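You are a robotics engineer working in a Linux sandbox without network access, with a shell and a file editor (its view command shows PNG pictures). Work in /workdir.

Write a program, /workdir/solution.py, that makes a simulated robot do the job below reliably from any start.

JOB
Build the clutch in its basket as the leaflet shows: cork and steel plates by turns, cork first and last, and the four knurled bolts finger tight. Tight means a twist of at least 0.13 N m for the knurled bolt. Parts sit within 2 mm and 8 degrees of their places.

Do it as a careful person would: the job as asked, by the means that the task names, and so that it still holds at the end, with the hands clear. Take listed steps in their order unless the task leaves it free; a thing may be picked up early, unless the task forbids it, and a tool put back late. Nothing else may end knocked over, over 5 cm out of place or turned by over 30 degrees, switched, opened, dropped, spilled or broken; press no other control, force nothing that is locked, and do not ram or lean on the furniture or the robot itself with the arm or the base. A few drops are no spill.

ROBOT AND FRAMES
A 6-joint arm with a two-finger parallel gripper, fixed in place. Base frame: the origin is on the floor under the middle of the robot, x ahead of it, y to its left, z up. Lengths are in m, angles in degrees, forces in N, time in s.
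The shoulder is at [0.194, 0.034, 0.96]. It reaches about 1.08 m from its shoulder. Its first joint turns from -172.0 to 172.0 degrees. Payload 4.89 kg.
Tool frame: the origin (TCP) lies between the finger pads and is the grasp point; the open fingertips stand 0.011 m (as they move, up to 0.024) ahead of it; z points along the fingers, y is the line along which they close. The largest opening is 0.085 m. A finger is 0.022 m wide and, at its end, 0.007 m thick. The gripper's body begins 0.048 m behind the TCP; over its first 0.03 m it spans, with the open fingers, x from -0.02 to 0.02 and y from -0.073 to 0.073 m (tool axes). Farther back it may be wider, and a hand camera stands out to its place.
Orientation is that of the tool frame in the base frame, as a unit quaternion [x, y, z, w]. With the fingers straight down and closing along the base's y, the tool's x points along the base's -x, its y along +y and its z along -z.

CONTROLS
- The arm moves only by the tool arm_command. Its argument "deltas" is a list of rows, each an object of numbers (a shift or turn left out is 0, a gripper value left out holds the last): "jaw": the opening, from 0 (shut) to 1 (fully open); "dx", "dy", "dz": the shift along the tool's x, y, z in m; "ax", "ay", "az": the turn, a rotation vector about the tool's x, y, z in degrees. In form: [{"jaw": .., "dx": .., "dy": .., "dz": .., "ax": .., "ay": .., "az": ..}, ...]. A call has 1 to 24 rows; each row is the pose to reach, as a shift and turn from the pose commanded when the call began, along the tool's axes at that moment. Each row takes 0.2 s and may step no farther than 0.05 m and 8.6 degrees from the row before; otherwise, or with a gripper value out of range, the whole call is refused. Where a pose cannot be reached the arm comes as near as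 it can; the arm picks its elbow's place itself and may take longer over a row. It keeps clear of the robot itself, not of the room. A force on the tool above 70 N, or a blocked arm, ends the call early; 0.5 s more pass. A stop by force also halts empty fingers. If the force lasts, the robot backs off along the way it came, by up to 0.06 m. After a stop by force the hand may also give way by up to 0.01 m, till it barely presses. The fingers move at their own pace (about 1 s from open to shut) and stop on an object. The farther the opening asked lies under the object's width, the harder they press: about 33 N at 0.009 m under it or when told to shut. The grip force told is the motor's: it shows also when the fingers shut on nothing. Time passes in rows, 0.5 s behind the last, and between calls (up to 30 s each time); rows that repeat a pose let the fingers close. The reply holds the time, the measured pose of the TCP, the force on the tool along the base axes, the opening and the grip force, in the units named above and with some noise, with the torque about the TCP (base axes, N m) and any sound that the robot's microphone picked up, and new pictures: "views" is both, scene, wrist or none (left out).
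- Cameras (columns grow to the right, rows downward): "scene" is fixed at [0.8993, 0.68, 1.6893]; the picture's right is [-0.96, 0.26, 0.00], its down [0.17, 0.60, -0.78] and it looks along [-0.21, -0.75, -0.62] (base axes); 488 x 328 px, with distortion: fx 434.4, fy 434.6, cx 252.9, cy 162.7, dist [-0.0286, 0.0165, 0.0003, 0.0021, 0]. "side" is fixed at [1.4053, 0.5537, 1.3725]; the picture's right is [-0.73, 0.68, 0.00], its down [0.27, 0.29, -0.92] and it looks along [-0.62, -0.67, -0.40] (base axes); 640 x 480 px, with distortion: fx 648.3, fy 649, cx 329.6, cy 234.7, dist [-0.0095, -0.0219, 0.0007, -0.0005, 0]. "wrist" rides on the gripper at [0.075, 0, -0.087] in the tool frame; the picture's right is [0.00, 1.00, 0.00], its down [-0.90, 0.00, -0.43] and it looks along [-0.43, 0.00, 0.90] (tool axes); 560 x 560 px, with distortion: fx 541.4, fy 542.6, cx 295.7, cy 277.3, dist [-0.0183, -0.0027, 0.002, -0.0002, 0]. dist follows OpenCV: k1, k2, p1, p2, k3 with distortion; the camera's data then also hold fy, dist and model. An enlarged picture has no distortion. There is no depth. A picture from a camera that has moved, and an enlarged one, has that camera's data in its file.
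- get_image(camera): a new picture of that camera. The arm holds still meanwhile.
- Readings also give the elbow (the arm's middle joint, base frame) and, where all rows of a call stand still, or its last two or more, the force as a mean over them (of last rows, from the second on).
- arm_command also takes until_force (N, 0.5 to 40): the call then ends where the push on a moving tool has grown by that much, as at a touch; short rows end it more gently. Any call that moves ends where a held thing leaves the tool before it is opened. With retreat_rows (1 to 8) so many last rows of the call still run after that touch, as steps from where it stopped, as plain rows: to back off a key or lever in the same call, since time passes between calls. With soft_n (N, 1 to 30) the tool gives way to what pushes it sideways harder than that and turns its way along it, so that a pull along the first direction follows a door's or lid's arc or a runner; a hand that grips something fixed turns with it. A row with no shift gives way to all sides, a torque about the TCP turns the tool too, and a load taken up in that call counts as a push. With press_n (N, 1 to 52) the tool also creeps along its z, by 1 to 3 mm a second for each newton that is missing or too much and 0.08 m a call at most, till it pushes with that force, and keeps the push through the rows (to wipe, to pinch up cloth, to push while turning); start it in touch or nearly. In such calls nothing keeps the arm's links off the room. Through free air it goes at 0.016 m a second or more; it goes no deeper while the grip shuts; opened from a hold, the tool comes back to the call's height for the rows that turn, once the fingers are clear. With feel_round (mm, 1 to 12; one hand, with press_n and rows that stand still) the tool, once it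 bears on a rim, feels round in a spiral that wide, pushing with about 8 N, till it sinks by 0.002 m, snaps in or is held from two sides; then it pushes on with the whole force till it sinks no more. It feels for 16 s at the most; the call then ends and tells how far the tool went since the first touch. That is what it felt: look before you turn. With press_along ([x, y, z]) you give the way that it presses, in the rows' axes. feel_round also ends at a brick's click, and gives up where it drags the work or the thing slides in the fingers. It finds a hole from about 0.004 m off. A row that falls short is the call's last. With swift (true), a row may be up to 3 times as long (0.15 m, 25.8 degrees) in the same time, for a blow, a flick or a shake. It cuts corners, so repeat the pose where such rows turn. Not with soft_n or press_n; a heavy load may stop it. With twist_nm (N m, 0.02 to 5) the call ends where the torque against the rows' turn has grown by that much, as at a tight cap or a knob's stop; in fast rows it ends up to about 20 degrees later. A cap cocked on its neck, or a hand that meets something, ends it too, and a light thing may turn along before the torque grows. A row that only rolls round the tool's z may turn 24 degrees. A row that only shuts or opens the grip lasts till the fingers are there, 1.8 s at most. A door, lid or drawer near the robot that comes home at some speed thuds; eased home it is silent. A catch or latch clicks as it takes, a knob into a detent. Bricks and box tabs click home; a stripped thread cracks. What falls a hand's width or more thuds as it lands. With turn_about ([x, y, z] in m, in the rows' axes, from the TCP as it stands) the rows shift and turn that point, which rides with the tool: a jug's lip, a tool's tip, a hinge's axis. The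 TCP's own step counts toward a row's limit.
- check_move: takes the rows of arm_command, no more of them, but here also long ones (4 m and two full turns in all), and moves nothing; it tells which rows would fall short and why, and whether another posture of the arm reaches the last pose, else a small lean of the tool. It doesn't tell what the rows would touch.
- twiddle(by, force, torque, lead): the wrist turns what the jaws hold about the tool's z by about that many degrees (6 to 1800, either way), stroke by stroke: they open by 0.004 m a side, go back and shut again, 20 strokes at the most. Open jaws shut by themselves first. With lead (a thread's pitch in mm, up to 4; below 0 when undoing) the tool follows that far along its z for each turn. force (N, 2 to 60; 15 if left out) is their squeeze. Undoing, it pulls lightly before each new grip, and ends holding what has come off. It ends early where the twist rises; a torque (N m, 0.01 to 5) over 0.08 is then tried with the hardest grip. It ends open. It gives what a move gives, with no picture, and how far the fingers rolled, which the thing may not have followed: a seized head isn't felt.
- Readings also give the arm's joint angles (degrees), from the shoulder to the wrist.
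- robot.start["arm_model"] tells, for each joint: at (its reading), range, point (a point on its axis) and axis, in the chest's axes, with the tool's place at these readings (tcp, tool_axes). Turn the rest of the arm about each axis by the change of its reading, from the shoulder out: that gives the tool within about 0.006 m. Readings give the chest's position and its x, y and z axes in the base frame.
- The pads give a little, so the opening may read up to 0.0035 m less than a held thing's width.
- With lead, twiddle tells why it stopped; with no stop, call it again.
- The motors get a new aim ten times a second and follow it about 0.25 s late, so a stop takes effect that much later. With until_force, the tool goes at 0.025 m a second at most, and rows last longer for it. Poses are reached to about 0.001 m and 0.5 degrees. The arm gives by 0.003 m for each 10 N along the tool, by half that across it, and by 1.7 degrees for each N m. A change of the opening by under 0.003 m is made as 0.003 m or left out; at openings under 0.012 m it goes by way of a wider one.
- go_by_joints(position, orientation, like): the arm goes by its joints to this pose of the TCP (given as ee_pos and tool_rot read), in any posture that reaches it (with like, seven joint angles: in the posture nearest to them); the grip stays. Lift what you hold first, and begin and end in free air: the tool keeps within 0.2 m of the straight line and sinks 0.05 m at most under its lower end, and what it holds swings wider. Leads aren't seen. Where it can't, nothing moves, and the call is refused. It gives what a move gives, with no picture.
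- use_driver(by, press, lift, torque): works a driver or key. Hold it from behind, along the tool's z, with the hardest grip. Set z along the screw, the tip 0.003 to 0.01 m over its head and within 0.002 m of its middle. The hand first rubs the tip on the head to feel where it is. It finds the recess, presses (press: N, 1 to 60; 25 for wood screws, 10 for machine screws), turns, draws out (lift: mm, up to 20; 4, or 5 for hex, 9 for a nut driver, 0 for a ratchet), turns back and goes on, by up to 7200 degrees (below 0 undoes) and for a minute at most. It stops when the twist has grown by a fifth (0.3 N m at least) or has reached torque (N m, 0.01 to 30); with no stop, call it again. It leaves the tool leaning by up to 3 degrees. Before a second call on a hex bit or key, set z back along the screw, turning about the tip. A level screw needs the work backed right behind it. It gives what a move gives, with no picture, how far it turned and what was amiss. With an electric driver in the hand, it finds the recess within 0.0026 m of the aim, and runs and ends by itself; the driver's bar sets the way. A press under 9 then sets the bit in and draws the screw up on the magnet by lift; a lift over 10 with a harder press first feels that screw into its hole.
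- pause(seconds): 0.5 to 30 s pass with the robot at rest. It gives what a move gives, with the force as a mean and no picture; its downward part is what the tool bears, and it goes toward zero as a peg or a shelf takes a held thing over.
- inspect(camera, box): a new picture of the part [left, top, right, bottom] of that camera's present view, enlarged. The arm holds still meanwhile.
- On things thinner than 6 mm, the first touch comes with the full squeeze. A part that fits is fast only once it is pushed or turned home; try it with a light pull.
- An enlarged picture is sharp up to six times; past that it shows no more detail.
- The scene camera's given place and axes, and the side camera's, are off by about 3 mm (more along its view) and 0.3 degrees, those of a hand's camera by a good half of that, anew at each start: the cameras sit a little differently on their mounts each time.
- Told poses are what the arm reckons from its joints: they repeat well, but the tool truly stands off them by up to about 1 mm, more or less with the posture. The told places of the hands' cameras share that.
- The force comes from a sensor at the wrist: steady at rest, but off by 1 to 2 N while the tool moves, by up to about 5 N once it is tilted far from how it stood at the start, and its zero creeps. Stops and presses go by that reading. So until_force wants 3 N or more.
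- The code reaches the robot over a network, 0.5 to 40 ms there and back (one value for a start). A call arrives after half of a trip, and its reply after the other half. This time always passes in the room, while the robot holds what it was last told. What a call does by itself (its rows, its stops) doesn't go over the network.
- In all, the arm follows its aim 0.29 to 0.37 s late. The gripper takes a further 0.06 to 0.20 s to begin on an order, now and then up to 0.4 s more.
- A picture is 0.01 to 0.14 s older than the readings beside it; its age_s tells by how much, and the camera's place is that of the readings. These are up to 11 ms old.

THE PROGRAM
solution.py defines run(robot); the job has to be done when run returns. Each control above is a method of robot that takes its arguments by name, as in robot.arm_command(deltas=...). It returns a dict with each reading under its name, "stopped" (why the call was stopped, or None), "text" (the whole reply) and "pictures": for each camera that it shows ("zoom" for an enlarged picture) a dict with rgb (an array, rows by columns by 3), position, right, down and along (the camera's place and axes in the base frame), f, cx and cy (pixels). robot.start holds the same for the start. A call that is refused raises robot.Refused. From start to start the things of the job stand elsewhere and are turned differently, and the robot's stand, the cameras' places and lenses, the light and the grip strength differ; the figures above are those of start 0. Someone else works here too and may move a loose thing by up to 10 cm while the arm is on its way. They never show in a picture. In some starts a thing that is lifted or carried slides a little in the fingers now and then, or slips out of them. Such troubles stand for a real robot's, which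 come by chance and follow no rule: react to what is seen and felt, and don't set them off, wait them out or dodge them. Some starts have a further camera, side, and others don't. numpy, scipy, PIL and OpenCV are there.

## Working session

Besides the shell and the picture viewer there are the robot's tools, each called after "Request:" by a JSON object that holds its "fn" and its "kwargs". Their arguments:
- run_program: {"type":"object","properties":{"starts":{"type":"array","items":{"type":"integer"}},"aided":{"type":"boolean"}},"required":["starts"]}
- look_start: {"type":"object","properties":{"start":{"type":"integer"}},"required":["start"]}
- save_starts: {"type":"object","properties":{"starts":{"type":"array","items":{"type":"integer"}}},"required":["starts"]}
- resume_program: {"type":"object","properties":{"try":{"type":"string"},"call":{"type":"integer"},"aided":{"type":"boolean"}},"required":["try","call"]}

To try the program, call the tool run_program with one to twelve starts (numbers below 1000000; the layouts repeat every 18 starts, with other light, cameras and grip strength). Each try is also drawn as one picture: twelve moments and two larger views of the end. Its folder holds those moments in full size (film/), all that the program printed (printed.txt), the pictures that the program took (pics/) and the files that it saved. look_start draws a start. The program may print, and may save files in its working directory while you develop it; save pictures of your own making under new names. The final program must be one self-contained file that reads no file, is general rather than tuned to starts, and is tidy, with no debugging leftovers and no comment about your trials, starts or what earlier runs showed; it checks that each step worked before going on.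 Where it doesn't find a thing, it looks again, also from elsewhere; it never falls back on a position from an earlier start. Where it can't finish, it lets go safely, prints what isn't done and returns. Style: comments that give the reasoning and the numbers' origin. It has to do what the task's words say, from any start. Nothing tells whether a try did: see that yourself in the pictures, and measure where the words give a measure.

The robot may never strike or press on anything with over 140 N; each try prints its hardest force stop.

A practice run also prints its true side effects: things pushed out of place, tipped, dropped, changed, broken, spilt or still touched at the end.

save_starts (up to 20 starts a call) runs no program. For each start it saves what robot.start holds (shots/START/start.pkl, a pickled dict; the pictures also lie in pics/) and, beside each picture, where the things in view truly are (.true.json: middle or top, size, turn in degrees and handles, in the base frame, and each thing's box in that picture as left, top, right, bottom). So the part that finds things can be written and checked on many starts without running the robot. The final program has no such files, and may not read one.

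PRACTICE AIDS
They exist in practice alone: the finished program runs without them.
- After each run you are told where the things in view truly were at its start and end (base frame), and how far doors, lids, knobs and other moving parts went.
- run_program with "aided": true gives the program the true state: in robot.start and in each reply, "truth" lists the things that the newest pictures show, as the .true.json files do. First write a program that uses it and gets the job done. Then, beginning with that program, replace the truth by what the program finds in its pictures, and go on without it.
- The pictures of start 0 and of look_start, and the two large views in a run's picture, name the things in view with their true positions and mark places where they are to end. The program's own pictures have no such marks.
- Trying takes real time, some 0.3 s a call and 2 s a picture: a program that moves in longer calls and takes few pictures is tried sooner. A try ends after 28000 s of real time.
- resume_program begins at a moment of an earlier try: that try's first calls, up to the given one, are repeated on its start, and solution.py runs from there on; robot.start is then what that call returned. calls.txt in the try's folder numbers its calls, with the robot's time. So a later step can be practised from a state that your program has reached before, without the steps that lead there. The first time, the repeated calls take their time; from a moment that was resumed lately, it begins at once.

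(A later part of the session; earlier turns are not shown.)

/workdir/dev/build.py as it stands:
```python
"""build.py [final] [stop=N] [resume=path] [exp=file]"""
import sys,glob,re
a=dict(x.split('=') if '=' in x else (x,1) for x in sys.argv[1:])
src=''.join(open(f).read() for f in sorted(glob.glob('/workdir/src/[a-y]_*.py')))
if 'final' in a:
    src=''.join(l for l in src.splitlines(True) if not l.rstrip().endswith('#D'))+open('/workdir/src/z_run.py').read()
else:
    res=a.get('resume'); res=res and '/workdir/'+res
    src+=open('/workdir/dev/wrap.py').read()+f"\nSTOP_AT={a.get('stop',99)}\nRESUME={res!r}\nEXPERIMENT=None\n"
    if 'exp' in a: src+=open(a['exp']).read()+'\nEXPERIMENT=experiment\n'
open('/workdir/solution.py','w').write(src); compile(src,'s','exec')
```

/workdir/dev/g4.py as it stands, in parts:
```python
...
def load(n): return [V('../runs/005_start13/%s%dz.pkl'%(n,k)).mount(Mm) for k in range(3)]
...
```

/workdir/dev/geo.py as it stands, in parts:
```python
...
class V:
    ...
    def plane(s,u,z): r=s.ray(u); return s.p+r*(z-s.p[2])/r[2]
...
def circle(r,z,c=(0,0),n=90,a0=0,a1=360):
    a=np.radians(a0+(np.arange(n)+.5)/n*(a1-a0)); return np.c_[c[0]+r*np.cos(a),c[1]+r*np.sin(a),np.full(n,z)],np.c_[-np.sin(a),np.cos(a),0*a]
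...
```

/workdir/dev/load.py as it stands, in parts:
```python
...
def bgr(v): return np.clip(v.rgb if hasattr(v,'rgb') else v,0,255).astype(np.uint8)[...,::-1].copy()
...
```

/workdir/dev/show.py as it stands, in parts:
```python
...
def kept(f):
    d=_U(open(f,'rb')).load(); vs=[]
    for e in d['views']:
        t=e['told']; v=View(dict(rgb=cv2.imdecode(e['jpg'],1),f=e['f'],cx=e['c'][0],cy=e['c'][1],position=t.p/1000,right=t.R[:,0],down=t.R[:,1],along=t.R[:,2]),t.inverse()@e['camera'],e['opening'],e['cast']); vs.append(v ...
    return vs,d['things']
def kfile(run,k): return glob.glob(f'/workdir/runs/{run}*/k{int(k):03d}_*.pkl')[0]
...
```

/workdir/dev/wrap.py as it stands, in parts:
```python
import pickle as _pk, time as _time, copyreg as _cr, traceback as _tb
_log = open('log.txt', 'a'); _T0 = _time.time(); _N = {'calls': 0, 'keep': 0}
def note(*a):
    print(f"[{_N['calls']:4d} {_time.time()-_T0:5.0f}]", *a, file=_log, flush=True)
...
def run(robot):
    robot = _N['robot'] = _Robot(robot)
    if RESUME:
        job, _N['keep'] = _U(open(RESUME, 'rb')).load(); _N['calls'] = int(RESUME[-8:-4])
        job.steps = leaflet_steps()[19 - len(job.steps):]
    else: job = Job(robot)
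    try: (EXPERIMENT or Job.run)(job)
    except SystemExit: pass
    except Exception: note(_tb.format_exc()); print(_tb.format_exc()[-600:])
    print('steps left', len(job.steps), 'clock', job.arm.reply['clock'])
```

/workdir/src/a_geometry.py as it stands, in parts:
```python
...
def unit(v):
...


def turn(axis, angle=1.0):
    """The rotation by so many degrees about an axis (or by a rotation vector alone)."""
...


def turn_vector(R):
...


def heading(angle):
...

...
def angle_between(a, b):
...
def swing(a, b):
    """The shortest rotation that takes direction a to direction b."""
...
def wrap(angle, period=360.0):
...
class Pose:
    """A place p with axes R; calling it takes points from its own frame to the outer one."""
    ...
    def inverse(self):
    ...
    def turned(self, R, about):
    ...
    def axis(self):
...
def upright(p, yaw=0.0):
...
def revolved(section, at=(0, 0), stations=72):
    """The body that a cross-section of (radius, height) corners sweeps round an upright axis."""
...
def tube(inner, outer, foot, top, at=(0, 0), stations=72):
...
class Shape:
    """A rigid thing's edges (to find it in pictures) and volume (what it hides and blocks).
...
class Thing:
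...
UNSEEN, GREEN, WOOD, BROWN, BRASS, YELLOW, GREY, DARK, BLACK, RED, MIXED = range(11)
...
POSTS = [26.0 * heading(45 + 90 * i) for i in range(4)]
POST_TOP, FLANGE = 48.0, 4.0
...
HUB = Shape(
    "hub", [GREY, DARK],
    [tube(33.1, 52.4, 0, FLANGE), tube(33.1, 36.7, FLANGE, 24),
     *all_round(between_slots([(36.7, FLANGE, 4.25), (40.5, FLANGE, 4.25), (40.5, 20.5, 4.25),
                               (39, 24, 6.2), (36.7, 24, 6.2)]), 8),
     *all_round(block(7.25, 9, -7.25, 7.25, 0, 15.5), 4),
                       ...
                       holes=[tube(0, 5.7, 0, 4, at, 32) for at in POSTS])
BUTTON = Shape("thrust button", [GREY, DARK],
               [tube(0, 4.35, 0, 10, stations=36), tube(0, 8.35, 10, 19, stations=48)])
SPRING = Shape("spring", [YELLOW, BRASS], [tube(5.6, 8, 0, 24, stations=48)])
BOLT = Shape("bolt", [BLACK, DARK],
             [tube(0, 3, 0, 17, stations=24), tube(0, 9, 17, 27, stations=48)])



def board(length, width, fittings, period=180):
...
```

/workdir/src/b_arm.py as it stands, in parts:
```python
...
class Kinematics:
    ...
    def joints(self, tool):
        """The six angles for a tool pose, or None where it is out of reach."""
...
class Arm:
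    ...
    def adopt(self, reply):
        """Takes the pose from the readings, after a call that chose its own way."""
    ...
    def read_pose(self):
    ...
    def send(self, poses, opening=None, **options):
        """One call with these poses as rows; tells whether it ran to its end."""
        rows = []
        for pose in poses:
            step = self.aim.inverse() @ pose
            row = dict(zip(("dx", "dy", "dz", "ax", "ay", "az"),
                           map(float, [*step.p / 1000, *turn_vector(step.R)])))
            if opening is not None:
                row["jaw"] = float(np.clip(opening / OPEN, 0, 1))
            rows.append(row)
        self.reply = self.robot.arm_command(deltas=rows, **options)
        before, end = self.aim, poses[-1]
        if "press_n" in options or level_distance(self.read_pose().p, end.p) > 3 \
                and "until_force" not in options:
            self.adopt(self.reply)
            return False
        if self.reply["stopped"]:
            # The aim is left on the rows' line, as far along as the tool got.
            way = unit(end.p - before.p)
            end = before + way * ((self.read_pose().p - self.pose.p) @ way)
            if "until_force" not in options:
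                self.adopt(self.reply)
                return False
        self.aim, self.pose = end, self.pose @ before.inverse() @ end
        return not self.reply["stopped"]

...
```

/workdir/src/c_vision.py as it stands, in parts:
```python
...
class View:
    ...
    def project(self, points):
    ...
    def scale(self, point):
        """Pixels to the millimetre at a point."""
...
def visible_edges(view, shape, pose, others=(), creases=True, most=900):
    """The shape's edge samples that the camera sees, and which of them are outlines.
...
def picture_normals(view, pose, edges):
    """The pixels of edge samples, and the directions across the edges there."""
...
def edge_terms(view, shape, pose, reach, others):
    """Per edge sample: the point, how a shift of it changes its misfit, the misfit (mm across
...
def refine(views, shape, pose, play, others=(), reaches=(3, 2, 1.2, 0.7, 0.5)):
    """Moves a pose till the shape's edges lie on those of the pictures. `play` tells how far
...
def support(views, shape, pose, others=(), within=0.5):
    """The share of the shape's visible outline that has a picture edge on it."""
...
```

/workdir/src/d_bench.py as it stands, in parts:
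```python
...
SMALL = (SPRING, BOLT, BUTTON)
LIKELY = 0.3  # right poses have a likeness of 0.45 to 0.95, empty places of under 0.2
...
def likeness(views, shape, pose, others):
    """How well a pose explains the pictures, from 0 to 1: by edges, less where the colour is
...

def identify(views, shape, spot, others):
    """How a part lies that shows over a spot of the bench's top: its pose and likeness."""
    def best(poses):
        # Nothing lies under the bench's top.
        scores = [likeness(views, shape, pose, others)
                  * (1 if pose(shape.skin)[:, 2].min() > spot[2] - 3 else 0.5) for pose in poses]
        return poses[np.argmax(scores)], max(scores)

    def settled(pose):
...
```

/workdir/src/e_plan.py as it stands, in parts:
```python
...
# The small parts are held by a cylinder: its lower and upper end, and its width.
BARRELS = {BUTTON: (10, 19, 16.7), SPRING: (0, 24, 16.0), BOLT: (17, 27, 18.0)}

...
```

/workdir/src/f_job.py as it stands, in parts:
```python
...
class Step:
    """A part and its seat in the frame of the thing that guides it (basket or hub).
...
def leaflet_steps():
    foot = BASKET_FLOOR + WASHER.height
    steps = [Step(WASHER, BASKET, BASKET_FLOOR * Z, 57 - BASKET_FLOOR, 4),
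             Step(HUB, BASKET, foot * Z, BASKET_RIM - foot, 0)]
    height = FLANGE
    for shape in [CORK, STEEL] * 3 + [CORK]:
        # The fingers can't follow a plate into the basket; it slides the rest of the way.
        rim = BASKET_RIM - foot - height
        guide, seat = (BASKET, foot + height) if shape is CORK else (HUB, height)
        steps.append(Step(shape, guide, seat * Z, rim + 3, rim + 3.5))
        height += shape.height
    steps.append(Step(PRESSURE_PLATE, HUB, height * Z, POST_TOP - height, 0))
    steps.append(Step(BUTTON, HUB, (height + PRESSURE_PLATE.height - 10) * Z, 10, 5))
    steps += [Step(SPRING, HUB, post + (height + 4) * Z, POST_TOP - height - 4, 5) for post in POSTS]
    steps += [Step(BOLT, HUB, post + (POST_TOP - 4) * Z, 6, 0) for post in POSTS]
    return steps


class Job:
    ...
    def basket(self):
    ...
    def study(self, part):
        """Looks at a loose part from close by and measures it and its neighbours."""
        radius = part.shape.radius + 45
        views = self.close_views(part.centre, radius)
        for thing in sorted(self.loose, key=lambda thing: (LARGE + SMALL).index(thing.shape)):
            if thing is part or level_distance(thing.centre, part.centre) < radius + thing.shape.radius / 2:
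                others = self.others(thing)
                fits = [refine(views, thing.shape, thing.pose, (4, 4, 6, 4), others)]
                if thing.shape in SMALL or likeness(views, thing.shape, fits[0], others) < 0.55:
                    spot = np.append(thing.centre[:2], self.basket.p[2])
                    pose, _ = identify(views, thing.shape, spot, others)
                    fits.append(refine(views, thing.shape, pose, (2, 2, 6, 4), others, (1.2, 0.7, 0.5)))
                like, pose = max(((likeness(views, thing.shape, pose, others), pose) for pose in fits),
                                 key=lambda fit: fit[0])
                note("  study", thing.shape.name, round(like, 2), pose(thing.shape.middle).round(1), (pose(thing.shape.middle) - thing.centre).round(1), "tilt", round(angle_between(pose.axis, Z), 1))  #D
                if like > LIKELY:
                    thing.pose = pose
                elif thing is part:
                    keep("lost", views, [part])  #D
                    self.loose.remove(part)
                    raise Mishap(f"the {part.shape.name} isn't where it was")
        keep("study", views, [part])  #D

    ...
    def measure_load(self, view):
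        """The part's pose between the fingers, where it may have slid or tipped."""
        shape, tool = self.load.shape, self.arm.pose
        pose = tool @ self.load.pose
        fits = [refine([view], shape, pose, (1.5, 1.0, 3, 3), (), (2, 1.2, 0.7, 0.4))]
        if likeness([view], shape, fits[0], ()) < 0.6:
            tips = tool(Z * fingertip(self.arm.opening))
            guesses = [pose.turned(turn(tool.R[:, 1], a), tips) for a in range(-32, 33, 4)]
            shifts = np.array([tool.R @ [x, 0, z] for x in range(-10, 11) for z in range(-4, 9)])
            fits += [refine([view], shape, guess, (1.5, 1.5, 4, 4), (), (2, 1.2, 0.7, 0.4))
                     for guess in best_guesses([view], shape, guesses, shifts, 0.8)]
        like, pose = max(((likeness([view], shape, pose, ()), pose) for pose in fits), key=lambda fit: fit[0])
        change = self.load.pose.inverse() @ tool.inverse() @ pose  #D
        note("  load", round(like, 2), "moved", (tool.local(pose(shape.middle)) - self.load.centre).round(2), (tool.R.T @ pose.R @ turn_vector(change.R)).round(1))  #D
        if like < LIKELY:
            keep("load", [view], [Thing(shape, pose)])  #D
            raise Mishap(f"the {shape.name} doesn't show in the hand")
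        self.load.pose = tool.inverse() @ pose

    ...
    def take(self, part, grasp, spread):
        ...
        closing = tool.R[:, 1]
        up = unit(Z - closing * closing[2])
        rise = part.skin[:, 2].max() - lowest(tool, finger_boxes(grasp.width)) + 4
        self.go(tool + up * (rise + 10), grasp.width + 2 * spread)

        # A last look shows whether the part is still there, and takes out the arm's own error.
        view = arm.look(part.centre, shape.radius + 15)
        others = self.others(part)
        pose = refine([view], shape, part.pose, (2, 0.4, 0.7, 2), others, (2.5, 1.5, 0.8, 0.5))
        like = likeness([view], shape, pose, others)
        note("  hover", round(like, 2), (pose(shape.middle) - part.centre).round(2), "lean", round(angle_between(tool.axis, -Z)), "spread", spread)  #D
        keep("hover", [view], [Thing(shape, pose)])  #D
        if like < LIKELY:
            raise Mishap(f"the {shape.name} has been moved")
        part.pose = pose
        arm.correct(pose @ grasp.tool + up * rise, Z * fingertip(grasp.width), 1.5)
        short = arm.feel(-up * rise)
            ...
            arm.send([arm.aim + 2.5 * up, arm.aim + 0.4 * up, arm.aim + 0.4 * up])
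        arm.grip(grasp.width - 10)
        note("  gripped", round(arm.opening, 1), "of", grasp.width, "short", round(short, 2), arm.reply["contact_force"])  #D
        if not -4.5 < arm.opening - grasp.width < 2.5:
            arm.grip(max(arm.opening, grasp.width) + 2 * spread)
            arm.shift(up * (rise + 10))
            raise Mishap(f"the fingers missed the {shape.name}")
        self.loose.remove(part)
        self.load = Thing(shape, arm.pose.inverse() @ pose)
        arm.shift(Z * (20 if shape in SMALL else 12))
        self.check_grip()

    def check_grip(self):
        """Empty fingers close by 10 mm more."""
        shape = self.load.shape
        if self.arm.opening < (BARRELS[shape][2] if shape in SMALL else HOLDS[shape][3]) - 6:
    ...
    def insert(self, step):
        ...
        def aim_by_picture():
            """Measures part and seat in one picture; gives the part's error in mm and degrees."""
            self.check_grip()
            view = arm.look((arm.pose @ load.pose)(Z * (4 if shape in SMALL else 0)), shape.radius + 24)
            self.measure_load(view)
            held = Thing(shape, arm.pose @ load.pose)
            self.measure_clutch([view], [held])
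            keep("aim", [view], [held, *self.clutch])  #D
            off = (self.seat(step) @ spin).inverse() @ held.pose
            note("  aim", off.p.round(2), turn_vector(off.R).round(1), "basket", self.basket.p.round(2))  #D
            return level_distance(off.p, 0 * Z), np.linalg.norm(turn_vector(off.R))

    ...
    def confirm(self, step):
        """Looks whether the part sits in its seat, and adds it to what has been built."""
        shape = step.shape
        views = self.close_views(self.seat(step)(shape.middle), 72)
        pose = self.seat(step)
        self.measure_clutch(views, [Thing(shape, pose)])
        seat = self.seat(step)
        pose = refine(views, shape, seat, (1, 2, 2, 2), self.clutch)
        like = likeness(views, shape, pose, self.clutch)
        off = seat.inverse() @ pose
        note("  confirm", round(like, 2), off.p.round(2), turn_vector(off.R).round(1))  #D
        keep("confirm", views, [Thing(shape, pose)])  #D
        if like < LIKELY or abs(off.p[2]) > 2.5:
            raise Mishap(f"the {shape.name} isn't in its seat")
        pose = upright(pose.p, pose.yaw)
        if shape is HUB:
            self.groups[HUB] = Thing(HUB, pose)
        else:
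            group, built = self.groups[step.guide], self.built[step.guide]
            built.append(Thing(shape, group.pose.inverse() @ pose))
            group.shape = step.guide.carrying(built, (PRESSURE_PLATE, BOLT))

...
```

View /workdir/pics/m1.png

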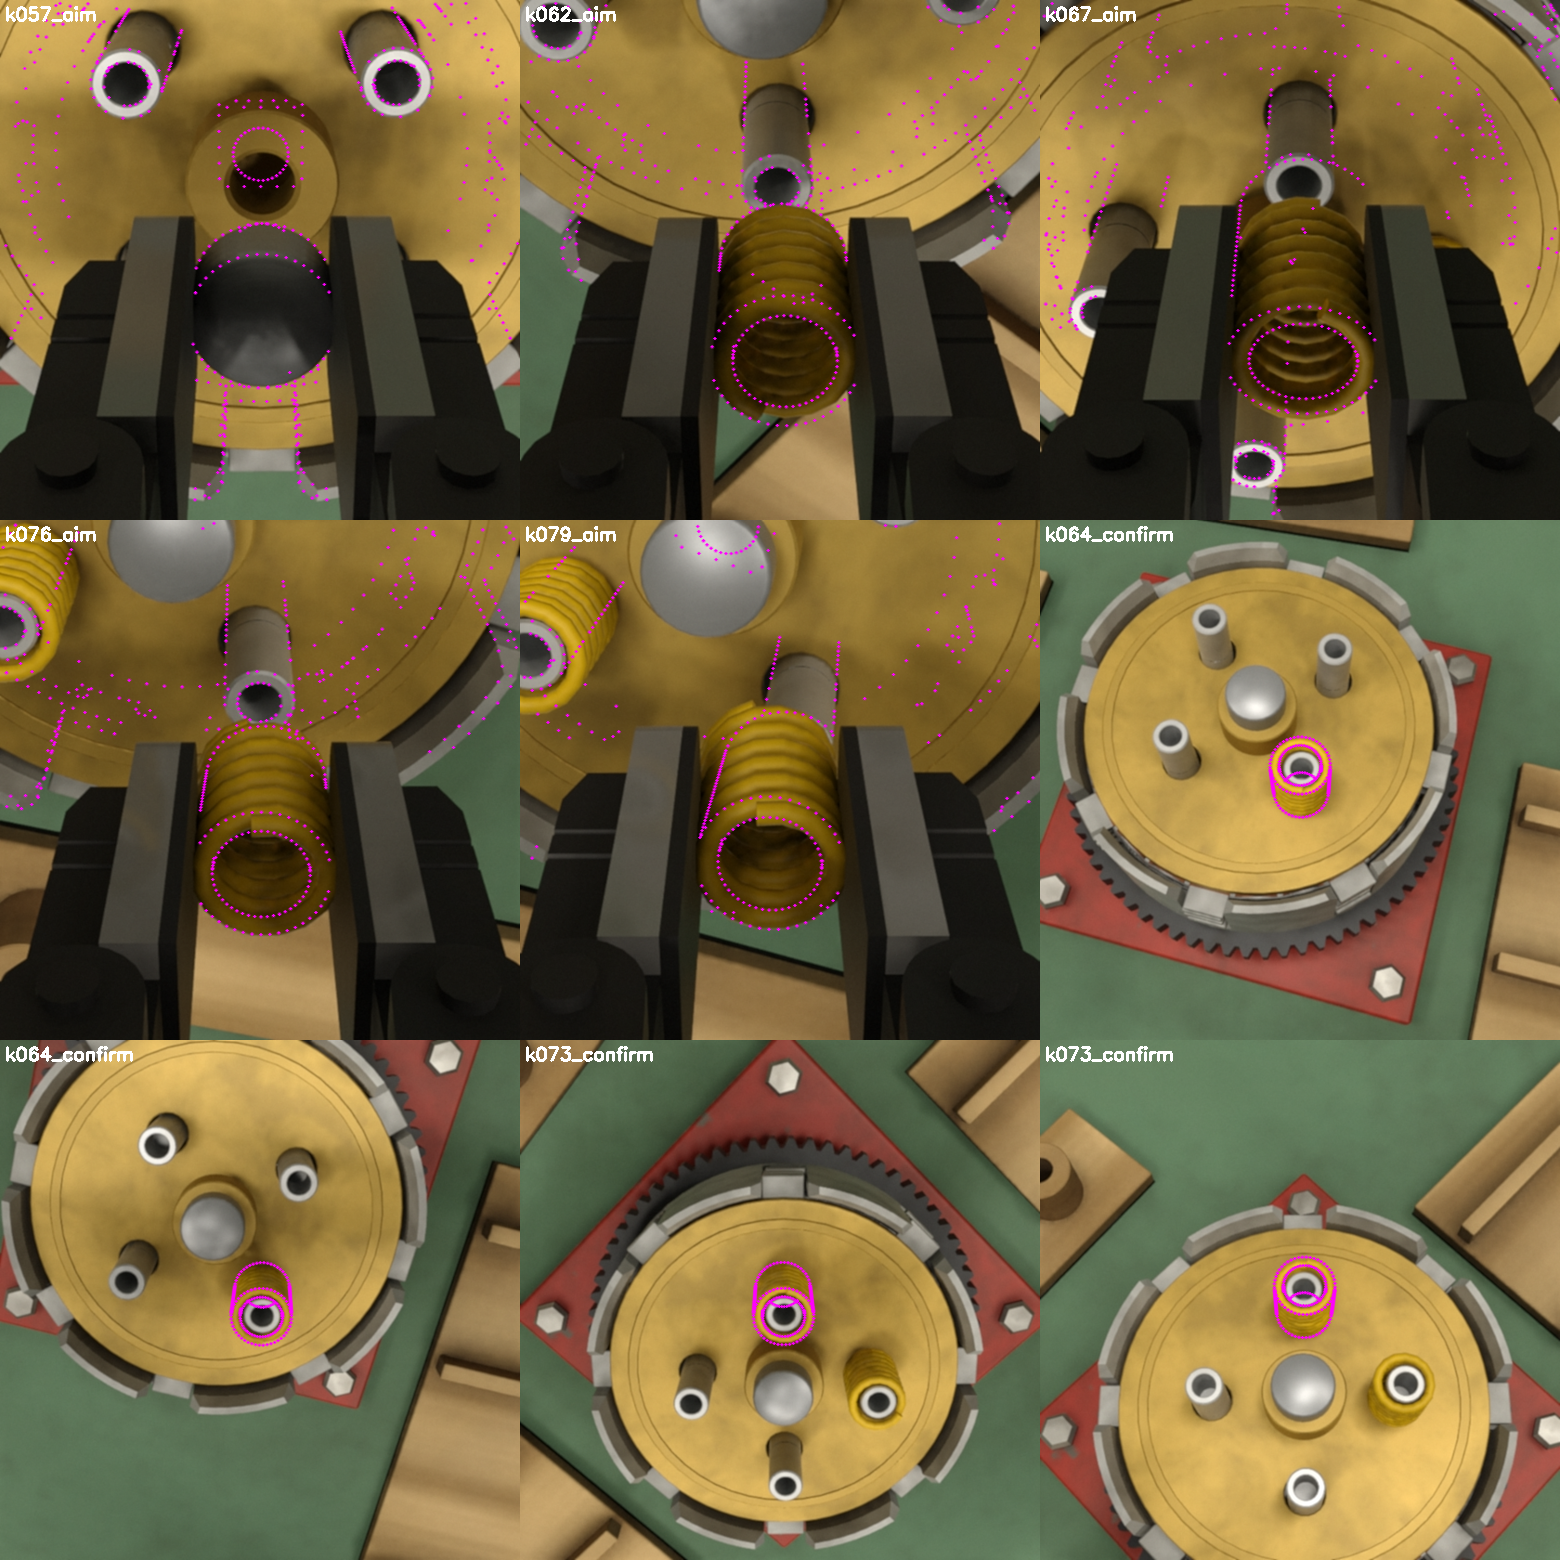

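```bash
cd /workdir && cat > dev/t_v.py <<'E'
__name__='x'
exec(open('/workdir/dev/show.py').read())
def crop(v,p,r=20,size=390):
    c=v.project(p); h=r*v.scale(p); k=size/(2*h)
    M=np.array([[k,0,size/2-k*c[0]],[0,k,size/2-k*c[1]]]); return cv2.warpAffine(bgr(v),M,(size,size),flags=cv2.INTER_CUBIC),M
def crops(items,r=20,cols=4,draw=True,size=390,out='m1'):
    ims=[]
    for v,t,*o in items:
        im,M=crop(v,t.centre,r,size)
        if draw:
            e,_=visible_edges(v,t.shape,t.pose,o[0] if o else ())
            for p in v.project(t.pose(e[:,0]))@M[:,:2].T+M[:,2] if len(e) else []: cv2.circle(im,tuple(int(round(c*16)) for c in p),16,(255,0,255),-1,cv2.LINE_AA,4)
        ims.append(im)
    while len(ims)%cols: ims.append(0*ims[0])
    cv2.imwrite(f'/workdir/pics/{out}.png',np.vstack([np.hstack(ims[i:i+cols]) for i in range(0,len(ims),cols)]))
E
python3 - <<'E'
exec(open('/workdir/dev/t_v.py').read())
it=[]
for k in (60,61,66,74,75,55,56):
    vs,ts=kept(kfile('015',k)); it+=[(v,ts[0]) for v in vs]
vs,ts=kept(kfile('015',74)); it+=[(v,Thing(SPRING,Pose([697,-27,735]))) for v in vs]
crops(it,18,draw=False)
E
```

```text
(no output)
```

View /workdir/pics/m1.png

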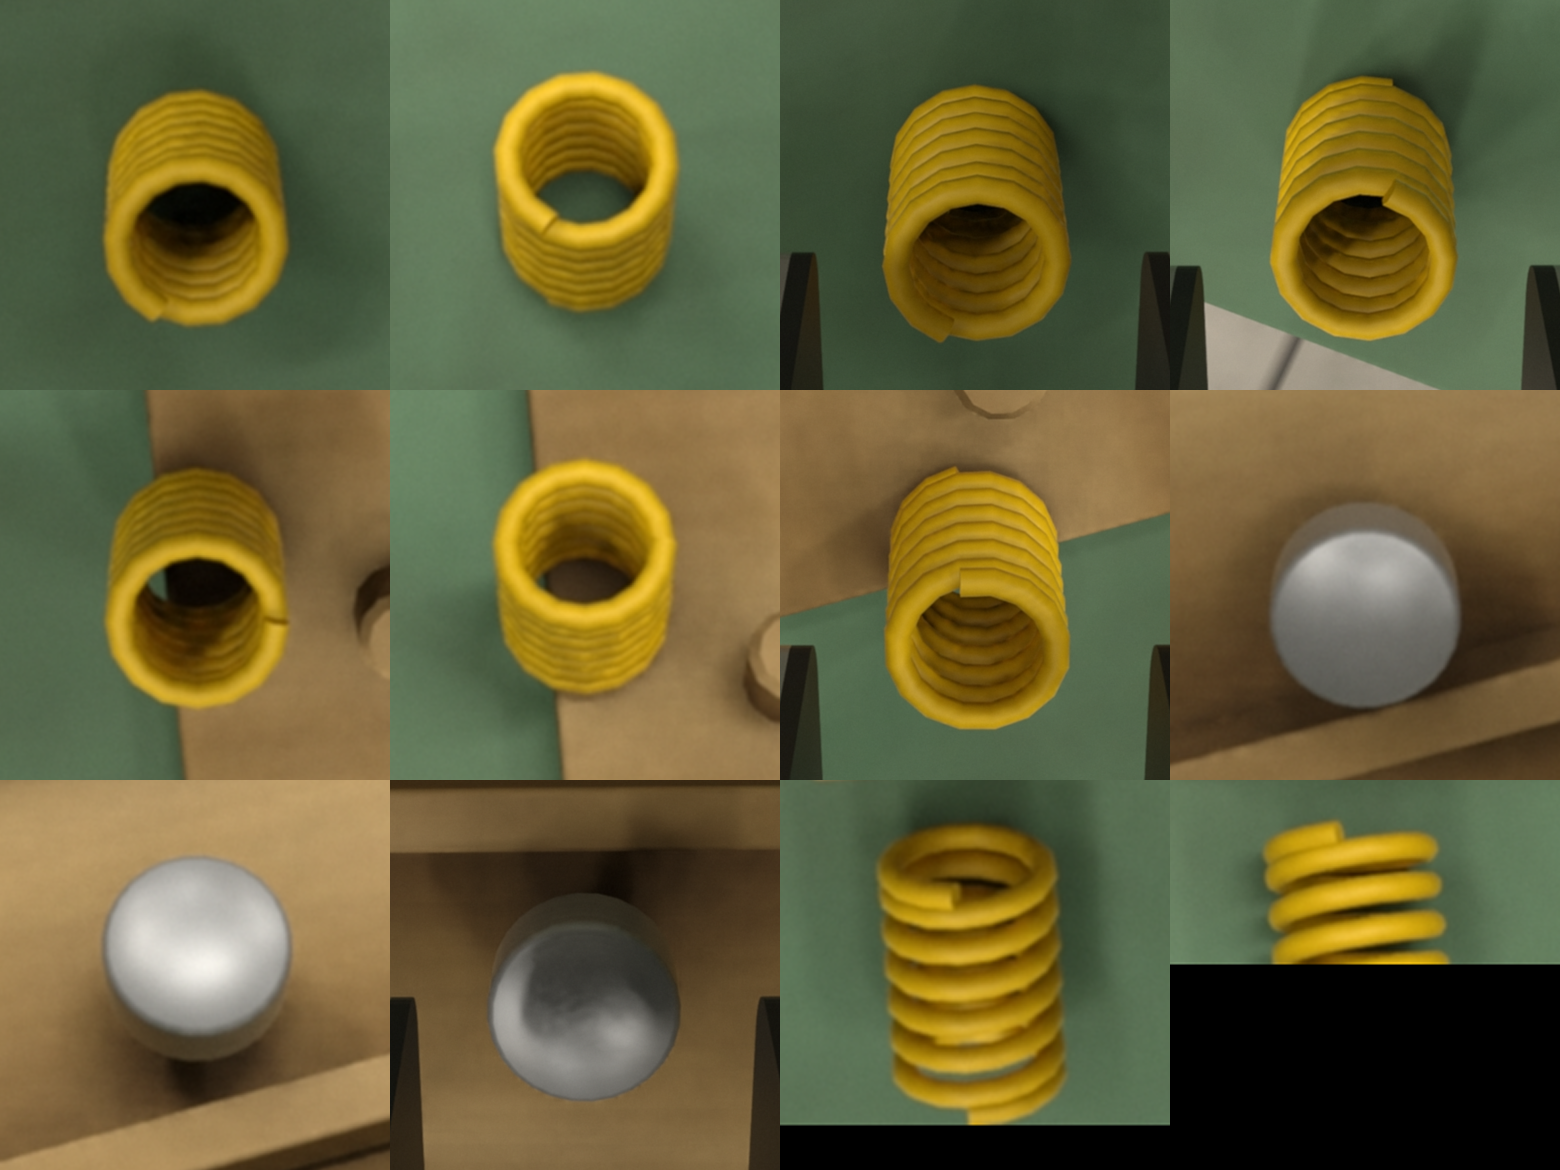

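```bash
cd /workdir && cat > dev/fit2.py <<'E'
exec(open('/workdir/dev/t_v.py').read())
def joint(make,params,sets,free=None,reaches=(1.2,1.0,0.8,0.6,0.5,0.5,0.4,0.4),tilt=0.05):
    """sets: [views, pose, tiltplay]; fits params and poses; derivative from nearest edge samples of a changed shape"""
    names=free or list(params); params=dict(params)
    for reach in reaches:
        sh=make(**params); var=[make(**{**params,n:params[n]+0.1}) for n in names]
        K=len(names); H=np.zeros((K+6*len(sets),)*2); g=np.zeros(len(H)); H[:K,:K]=np.eye(K)/1.0**2; tot=[]
        for i,st in enumerate(sets):
            views,pose,tp=st; idx=np.r_[0:K,K+6*i:K+6*i+6]
            H[idx[K:],idx[K:]]+=1/np.array([3,3,3,tp,tp,tp])**2
            for v in views:
                pts,slope,mis,w=edge_terms(v,sh,pose,reach,())
                if not len(pts): continue
                px=v.project(pts); nrm=unit(slope@v.camera.R[:,:2]); D=[]
                for s2 in var:
                    e,_=visible_edges(v,s2,pose,(),most=5000); p2,n2=picture_normals(v,pose,e)
                    j=cKDTree(pose(e[:,0])).query(pts)[1]
                    d=((p2[j]-px)*unit(n2[j]*np.sign((n2[j]*nrm).sum(1))[:,None]+nrm)).sum(1)/v.scale(pose.p)/0.1
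                    D.append(np.where(abs(d)>1.6,0,d))
                J=np.hstack([np.array(D).T,slope,np.radians(np.cross(pts-pose(sh.middle),slope))]); Jw=J.T*w/0.3**2
                H[np.ix_(idx,idx)]+=Jw@J; g[idx]+=Jw@mis; tot.append([w.sum(),(w*mis**2).sum(),len(w)])
        s=np.linalg.solve(H,g)
        for n,d in zip(names,s): params[n]+=d
        for i,st in enumerate(sets):
            d=s[K+6*i:K+6*i+6]; st[1]=st[1].turned(turn(d[3:]),st[1](sh.middle))+d[:3]
    t=np.sum(tot,0); print({k:round(float(v),2) for k,v in params.items()},'w %.2f rms %.3f'%(t[0]/t[2],(t[1]/t[0])**.5))
    for st in sets: print(st[1].p.round(2),round(angle_between(st[1].axis,Z),1),[round(support([v],make(**params),st[1]),2) for v in st[0]])
    return make(**params)
E
python3 - <<'E'
exec(open('/workdir/dev/fit2.py').read())
def spring(R,w,L):
    a=np.radians(np.arange(0,181,22.5))
    sec=[(R+w*np.cos(t),L-w+w*np.sin(t)) for t in a]+[(R-w*np.cos(t),w-w*np.sin(t)) for t in a]
    return Shape('spring',[YELLOW,BRASS],[revolved(sec,stations=48)])
sets=[]
for a,b in ((60,61),(65,66),(74,75)):
    v1,t=kept(kfile('015',a)); v2,_=kept(kfile('015',b)); sets.append([v1+v2,upright(t[0].centre-12*Z),0.05])
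v3,_=kept(kfile('015',64)); 
sh=joint(spring,dict(R=6.9,w=1.1,L=24),sets)
it=[(v,Thing(sh,s[1])) for s in sets[:2] for v in s[0]]
def button(r,lo,hi,dome):
    a=np.linspace(0,1,5)
    return Shape('b',[GREY,DARK],[tube(0,4.35,0,lo,stations=36),revolved([(0,lo),(r,lo)]+[(r*(1-t),hi+dome*(1-(1-t)**2)) for t in a],stations=48)])
v1,t=kept(kfile('015',55)); v2,_=kept(kfile('015',56)); v3,t3=kept(kfile('015',59))
sets=[[v1+v2,upright(t[0].pose.p),0.05],[v3,upright(t3[0].pose.p),0.05]]
sh=joint(button,dict(r=8.35,lo=10,hi=18,dome=1.5),sets,free=['r','hi'])
it+=[(v,Thing(sh,s[1])) for s in sets for v in s[0]]
crops(it,18)
E
```

```text
{'R': 6.88, 'w': 1.17, 'L': 22.43} w 0.62 rms 0.105
[ 450.23 -157.12  740.79] 0.1 [0.88, 0.89, 0.83]
[643.29  45.12 740.37] 0.1 [0.88, 0.92, 0.88]
[736.49 -65.32 748.51] 0.0 [0.84, 0.9, 0.85]
{'r': 8.25, 'lo': 10.0, 'hi': 19.11, 'dome': 1.5} w 0.50 rms 0.113
[ 343.23 -561.52  747.55] 0.0 [0.83, 0.7, 0.65]
[ 456.87 -456.05  802.53] 0.0 [0.83, 0.89]
```

View /workdir/pics/m1.png

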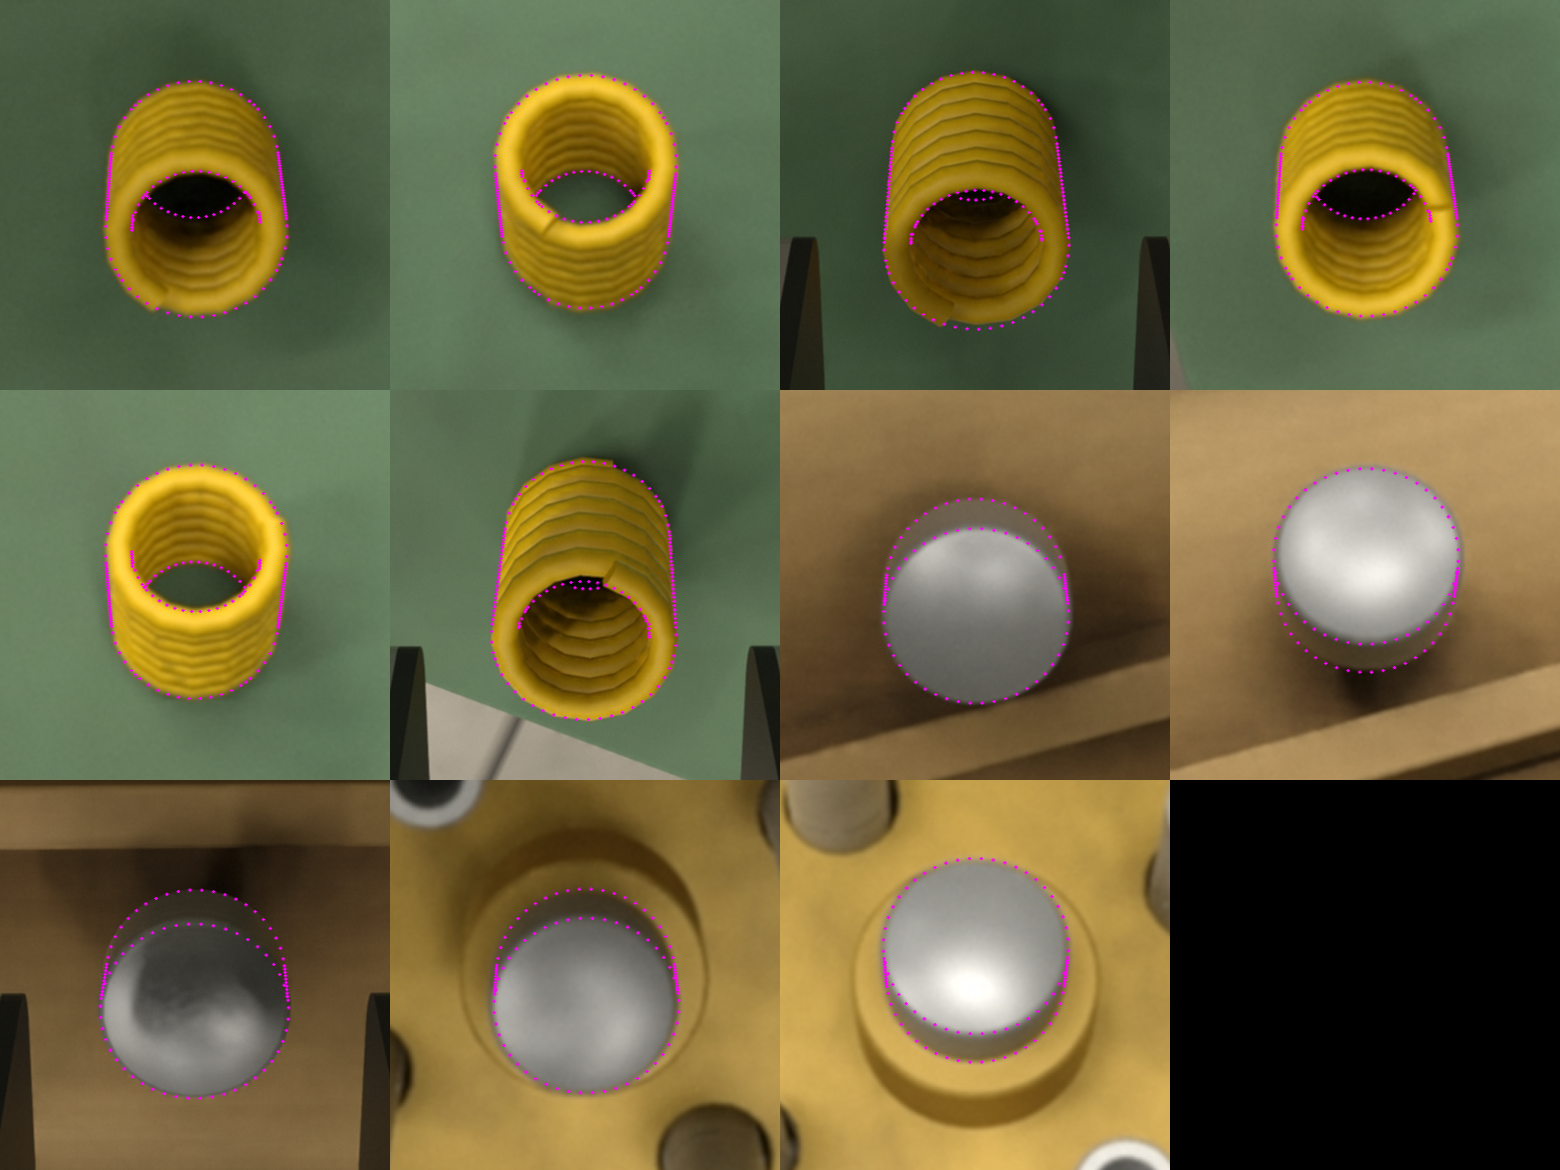

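```bash
cd /workdir && python3 - <<'E'
s=open('src/a_geometry.py').read()
a=s.index('BUTTON = Shape'); b=s.index('BOLT = Shape')
s=s[:a]+'''BUTTON = Shape("thrust button", [GREY, DARK],
               [tube(0, 4.35, 0, 10, stations=36),
                revolved([(0, 10), (8.25, 10), (8.25, 19.1), (5, 20.1), (0, 20.6)], stations=48)])
# A coil of round wire shows the outline of a tube with rounded ends.
SPRING = Shape("spring", [YELLOW, BRASS], [revolved(
    [1.17 * heading(a)[:2] + (6.88, z) for z, first in ((21.9, 0), (1.9, 180))
     for a in first + np.linspace(0, 180, 7)], stations=48)])
'''+s[b:]
open('src/a_geometry.py','w').write(s)
s=open('src/f_job.py').read()
s=s.replace("steps += [Step(BOLT, HUB, post + (POST_TOP - 4) * Z, 6, 0) for post in POSTS]","steps += [Step(BOLT, HUB, post + (POST_TOP - 17) * Z, 19, 17) for post in POSTS]")
s=s.replace('''        fits = [refine([view], shape, pose, (1.5, 1.0, 3, 3), (), (2, 1.2, 0.7, 0.4))]
        if likeness([view], shape, fits[0], ()) < 0.6:''','''        play = (0.15, 0.15, 0.3, 0.3) if shape in SMALL else (1.5, 1.0, 3, 3)
        fits = [refine([view], shape, pose, play, (), (0.7, 0.4) if shape in SMALL else (2, 1.2, 0.7, 0.4))]
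        first = likeness([view], shape, fits[0], ())
        if first < 0.5:''')
s=s.replace('''        like, pose = max(((likeness([view], shape, pose, ()), pose) for pose in fits), key=lambda fit: fit[0])
''','''        like, pose = max(((likeness([view], shape, pose, ()), pose) for pose in fits), key=lambda fit: fit[0])
        note("  first", round(first, 2), "best", round(like, 2)) if len(fits) > 1 else 0  #D
        if like < first + 0.15:
            like, pose = first, fits[0]
''')
s=s.replace('''                if like > LIKELY:
                    thing.pose = pose
''','''                if like > LIKELY:
                    thing.pose = levelled(thing.shape, pose)
''')
s=s.replace('''        self.load = Thing(shape, arm.pose.inverse() @ pose)
''','''        self.load = Thing(shape, arm.pose.inverse() @ pose)
        if shape in SMALL:
            # The pads have drawn its cylinder into their middle plane.
            held = self.load.pose
            middle = held(Z * np.mean(BARRELS[shape][:2]))
            self.load.pose = held.turned(swing(held.axis, held.axis * [1, 0, 1]), middle) + -Y * middle[1]
''')
s=s.replace("pose = refine([view], shape, part.pose, (2, 0.4, 0.7, 2), others, (2.5, 1.5, 0.8, 0.5))","pose = levelled(shape, refine([view], shape, part.pose, (2, 0.2, 0.3, 2), others, (2.5, 1.5, 0.8, 0.5)))")
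s=s.replace("off.p.round(2), turn_vector(off.R).round(1), \"basket\", self.basket.p.round(2))","off.p.round(2), turn_vector(off.R).round(1))")
open('src/f_job.py','w').write(s)
s=open('src/d_bench.py').read()
s=s.replace('''def identify(views''','''def levelled(shape, pose):
    """A part that shows within a few degrees of upright (or upside down) stands on a level
    face; that tells more than the pictures do about a small one."""
    up = Z * np.sign(pose.axis[2])
    if angle_between(pose.axis, up) > (5 if shape.radius < 20 else 0):
        return pose
    return pose.turned(swing(pose.axis, up), pose(shape.middle))


def identify(views''')
open('src/d_bench.py','w').write(s)
s=open('src/e_plan.py').read()
s=s.replace("BUTTON: (10, 19, 16.7), SPRING: (0, 24, 16.0)","BUTTON: (10, 19, 16.5), SPRING: (0, 24, 16.1)")
open('src/e_plan.py','w').write(s)
s=open('dev/wrap.py').read()
s=s.replace("_log = open","np.set_printoptions(suppress=True, linewidth=200)\n_log = open").replace("print(_tb.format_exc()[-600:])","print(_tb.format_exc()[-150:])")
open('dev/wrap.py','w').write(s)
E
python3 dev/build.py stop=16 resume=runs/015_start13/cp0351.pkl
```

```text
(no output)
```

Request:
{"fn": "resume_program", "kwargs": {"try": "015_start13", "call": 351}}

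```text
start 13: the program ran to its end; ended at 598 s after 49 calls; force stops 0; side effects: none; picture: runs/016_start13/film.png
truly, at the start (base frame, m): thrust washer middle [0.659, -0.415, 0.759], turned -130.0 degrees; clutch hub middle [0.363, -0.348, 0.764], turned 75.0 degrees; pressure plate middle [0.297, -0.682, 0.759], turned -49.0 degrees; cork plate middle [0.589, -0.136, 0.759], turned -135.0 degrees; steel plate middle [0.232, -0.454, 0.759], turned -134.0 degrees; cork plate middle [0.483, -0.242, 0.759], turned -135.0 degrees; steel plate middle [0.128, -0.561, 0.759], turned -134.0 degrees; cork plate middle [0.691, -0.238, 0.759], turned -135.0 degrees; steel plate middle [0.336, -0.554, 0.759], turned -134.0 degrees; cork plate middle [0.585, -0.344, 0.759], turned -135.0 degrees; thrust button middle [0.343, -0.562, 0.758], turned 63.0 degrees; clutch spring middle [0.45, -0.158, 0.752], turned -178.0 degrees; clutch spring middle [0.736, -0.066, 0.76], turned -150.0 degrees; clutch spring middle [0.643, 0.045, 0.752], turned -41.0 degrees; clutch spring middle [0.698, -0.028, 0.748], turned 34.0 degrees; knurled bolt middle [0.008, -0.721, 0.749], turned -7.0 degrees
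truly, at the end (base frame, m): thrust washer middle [0.456, -0.457, 0.775], turned -145.0 degrees; clutch hub middle [0.456, -0.456, 0.8], turned 45.0 degrees; pressure plate middle [0.456, -0.457, 0.806], turned -45.0 degrees; cork plate middle [0.456, -0.456, 0.796], turned -135.0 degrees; steel plate middle [0.456, -0.456, 0.794], turned -135.0 degrees; cork plate middle [0.456, -0.455, 0.786], turned -135.0 degrees; steel plate middle [0.456, -0.456, 0.789], turned -44.0 degrees; cork plate middle [0.456, -0.456, 0.781], turned -135.0 degrees; steel plate middle [0.456, -0.457, 0.784], turned -135.0 degrees; cork plate middle [0.457, -0.456, 0.791], turned -135.0 degrees; thrust button middle [0.457, -0.457, 0.813], turned 63.0 degrees; clutch spring middle [0.431, -0.456, 0.814], turned 152.0 degrees; clutch spring middle [0.482, -0.456, 0.814], turned 166.0 degrees; clutch spring middle [0.457, -0.483, 0.814], turned -98.0 degrees; clutch spring middle [0.456, -0.431, 0.814], turned 149.0 degrees; knurled bolt middle [0.008, -0.721, 0.749], turned -7.0 degrees

  File "solution.py", line 1371, in go
    raise Mishap(f"a move ended early ({arm.reply['stopped']})")
<run_path>.Mishap: a move ended early (None)

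steps left 4 clock 598.2
```

```bash
cd /workdir; cat runs/016_start13/log.txt | cut -c1-170 | grep -v "^  "; ls runs/016_start13 | tr '\n' ' '
```

```text
[ 351   811] == step 13 spring k73 clock 507
[ 355   819]   study spring 0.89 [736.4 -65.4 759.1] [ 0.3  0.  -0.2] tilt 0.1
[ 355   820]   study spring 0.61 [697.8 -28.1 747. ] [-0.   0.5 -0.8] tilt 93.7
[ 355   821]    grasp cost 0.0 of 6360
[ 358   833]   hover 0.81 [ 0.1  -0.08 -0.  ] lean 0 spread 4.5
[ 361   839]   gripped 16.3 of 16.1 short 0.0 [-0.1, -0.4, 1.4]
[ 364   848]   load 0.69 moved [0.05 0.05 0.02] [-0.  0. -0.]
[ 364   848]   aim [ 0.29 -0.39 39.13] [-0.1  0.2  0.1]
[ 366   851]   load 0.71 moved [0.03 0.03 0.01] [ 0.  0. -0.]
[ 366   851]   aim [-0.2   0.61 27.6 ] [-0.   0.1  0.1]
[ 368   870]   end -2.0 short 2.98 True [-0.5, -0.6, 1.1]
[ 374   883]   confirm 0.82 [0.12 0.22 0.05] [ 0.6  0.2 -0. ]
[ 374   883] == step 14 spring k78 clock 551
[ 378   892]   study spring 0.55 [697.8 -28.4 747.4] [-0.  -0.3  0.4] tilt 91.9
[ 378   892]    grasp cost 51.6 of 2140
[ 380   899]   hover 0.77 [ 1.1  -0.26  0.04] lean 38 spread 4.5
[ 383   906]   gripped 16.0 of 16.1 short 0.0 [-0.3, -1.7, 2.9]
[ 387   924]   load 0.69 moved [ 0.07 -0.01  0.04] [ 0. -0.  0.]
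[ 387   924]   aim [-0.35  0.29 37.42] [ 0.  -0.1  0.2]
[ 389   927]   load 0.66 moved [ 0.04 -0.    0.02] [0. 0. 0.]
[ 389   927]   aim [-0.36  0.17 28.04] [ 0.  -0.1  0.2]
[ 391   938]   end 3.0 short 0.0 False [-0.8, -2.2, 3.0]
[ 397   951]   confirm 0.81 [-0.34  0.4   0.1 ] [0.4 0.5 0. ]
[ 397   951] == step 15 bolt k83 clock 593
[ 400   957] Traceback (most recent call last):
<run_path>.Mishap: a move ended early (None)

calls.txt cp0351.pkl cp0374.pkl cp0397.pkl film film.png k074_study.pkl k075_hover.pkl k076_aim.pkl k077_aim.pkl k078_confirm.pkl k079_study.pkl k080_hover.pkl k081_aim.pkl k082_aim.pkl k083_confirm.pkl log.txt pics printed.txt solution.py 
```

```bash
cd /workdir && python3 - <<'E'
s=open('src/b_arm.py').read()
s=s.replace('''                and "until_force" not in options:
            self.adopt(self.reply)
''','''                and "until_force" not in options:
            note("  SHORT", self.read_pose().p - end.p, self.kinematics.joints(end), self.reply["text"])  #D
            self.adopt(self.reply)
''')
open('src/b_arm.py','w').write(s)
E
tail -4 runs/016_start13/calls.txt; python3 dev/build.py stop=16 resume=runs/016_start13/cp0397.pkl
```

```text
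397 593.3 s inspect
398 596.9 s arm_command
399 596.9 s inspect
400 598.2 s arm_command
```

Request:
{"fn": "resume_program", "kwargs": {"try": "016_start13", "call": 397}}

```text
start 13: the program ran to its end; ended at 598 s after 3 calls; force stops 0; side effects: none; picture: runs/017_start13/film.png
truly, at the start (base frame, m): thrust washer middle [0.659, -0.415, 0.759], turned -130.0 degrees; clutch hub middle [0.363, -0.348, 0.764], turned 75.0 degrees; pressure plate middle [0.297, -0.682, 0.759], turned -49.0 degrees; cork plate middle [0.589, -0.136, 0.759], turned -135.0 degrees; steel plate middle [0.232, -0.454, 0.759], turned -134.0 degrees; cork plate middle [0.483, -0.242, 0.759], turned -135.0 degrees; steel plate middle [0.128, -0.561, 0.759], turned -134.0 degrees; cork plate middle [0.691, -0.238, 0.759], turned -135.0 degrees; steel plate middle [0.336, -0.554, 0.759], turned -134.0 degrees; cork plate middle [0.585, -0.344, 0.759], turned -135.0 degrees; thrust button middle [0.343, -0.562, 0.758], turned 63.0 degrees; clutch spring middle [0.45, -0.158, 0.752], turned -178.0 degrees; clutch spring middle [0.736, -0.066, 0.76], turned -150.0 degrees; clutch spring middle [0.643, 0.045, 0.752], turned -41.0 degrees; clutch spring middle [0.698, -0.028, 0.748], turned 34.0 degrees; knurled bolt middle [0.008, -0.721, 0.749], turned -7.0 degrees
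truly, at the end (base frame, m): clutch hub middle [0.456, -0.456, 0.8], turned 45.0 degrees; pressure plate middle [0.456, -0.457, 0.806], turned -45.0 degrees; cork plate middle [0.456, -0.456, 0.796], turned -135.0 degrees; cork plate middle [0.456, -0.455, 0.786], turned -135.0 degrees; cork plate middle [0.456, -0.456, 0.781], turned -135.0 degrees; cork plate middle [0.457, -0.456, 0.791], turned -135.0 degrees; thrust button middle [0.457, -0.457, 0.813], turned 63.0 degrees; clutch spring middle [0.431, -0.456, 0.814], turned 152.0 degrees; clutch spring middle [0.482, -0.456, 0.814], turned 166.0 degrees; clutch spring middle [0.457, -0.483, 0.814], turned -98.0 degrees; clutch spring middle [0.456, -0.431, 0.814], turned 149.0 degrees; knurled bolt middle [0.008, -0.721, 0.749], turned -7.0 degrees; knurled bolt middle [0.047, -0.652, 0.765], turned -136.0 degrees; knurled bolt middle [0.082, -0.688, 0.765], turned -136.0 degrees; knurled bolt middle [0.124, -0.841, 0.749], turned -49.0 degrees; bolt board middle [0.065, -0.67, 0.754], turned -136.0 degrees

  File "solution.py", line 1372, in go
    raise Mishap(f"a move ended early ({arm.reply['stopped']})")
<run_path>.Mishap: a move ended early (None)

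steps left 4 clock 598.0
```

```bash
cd /workdir; cat runs/017_start13/log.txt | cut -c1-600 | grep -v "^  "
```

```text
[ 397   127] == step 15 bolt k83 clock 593
[ 400   133]   SHORT [ 16.73149813 -30.29286771   8.18329745] [-116.52190613   26.0687297   122.99201255  176.28167955   55.32974447  132.12186296] clock: 598.0
ee_pos: [0.0659, -0.6601, 0.8824]
tool_rot: [0.836, -0.497, 0.21, 0.104]
contact_force: [-0.2, -1.0, 2.5]
wrist_torque: [0.22, 0.04, 0.05]
gripper_width: 0.0851
grasp_force: 0.1
joint angles: [-109.0, 25.2, 0.0, 109.6, 152.4, 69.1, 135.8]
elbow: [0.0081, -0.173, 1.344]
out of reach, approached as far as the arm can: row 3 (row 3: the arm would meet the robot's body; short by 0.004 m and 2.0 degrees)
joints allow a turn about the tool's z of: [40.0, -310.0]
chest position: [-0.0002, -0.0, 0.9599]
chest axes: [[1.0, 0.0, 0.0], [0.0, 1.0, 0.0], [0.0, 0.0, 1.0]]
[ 400   133] Traceback (most recent call last):
<run_path>.Mishap: a move ended early (None)
```

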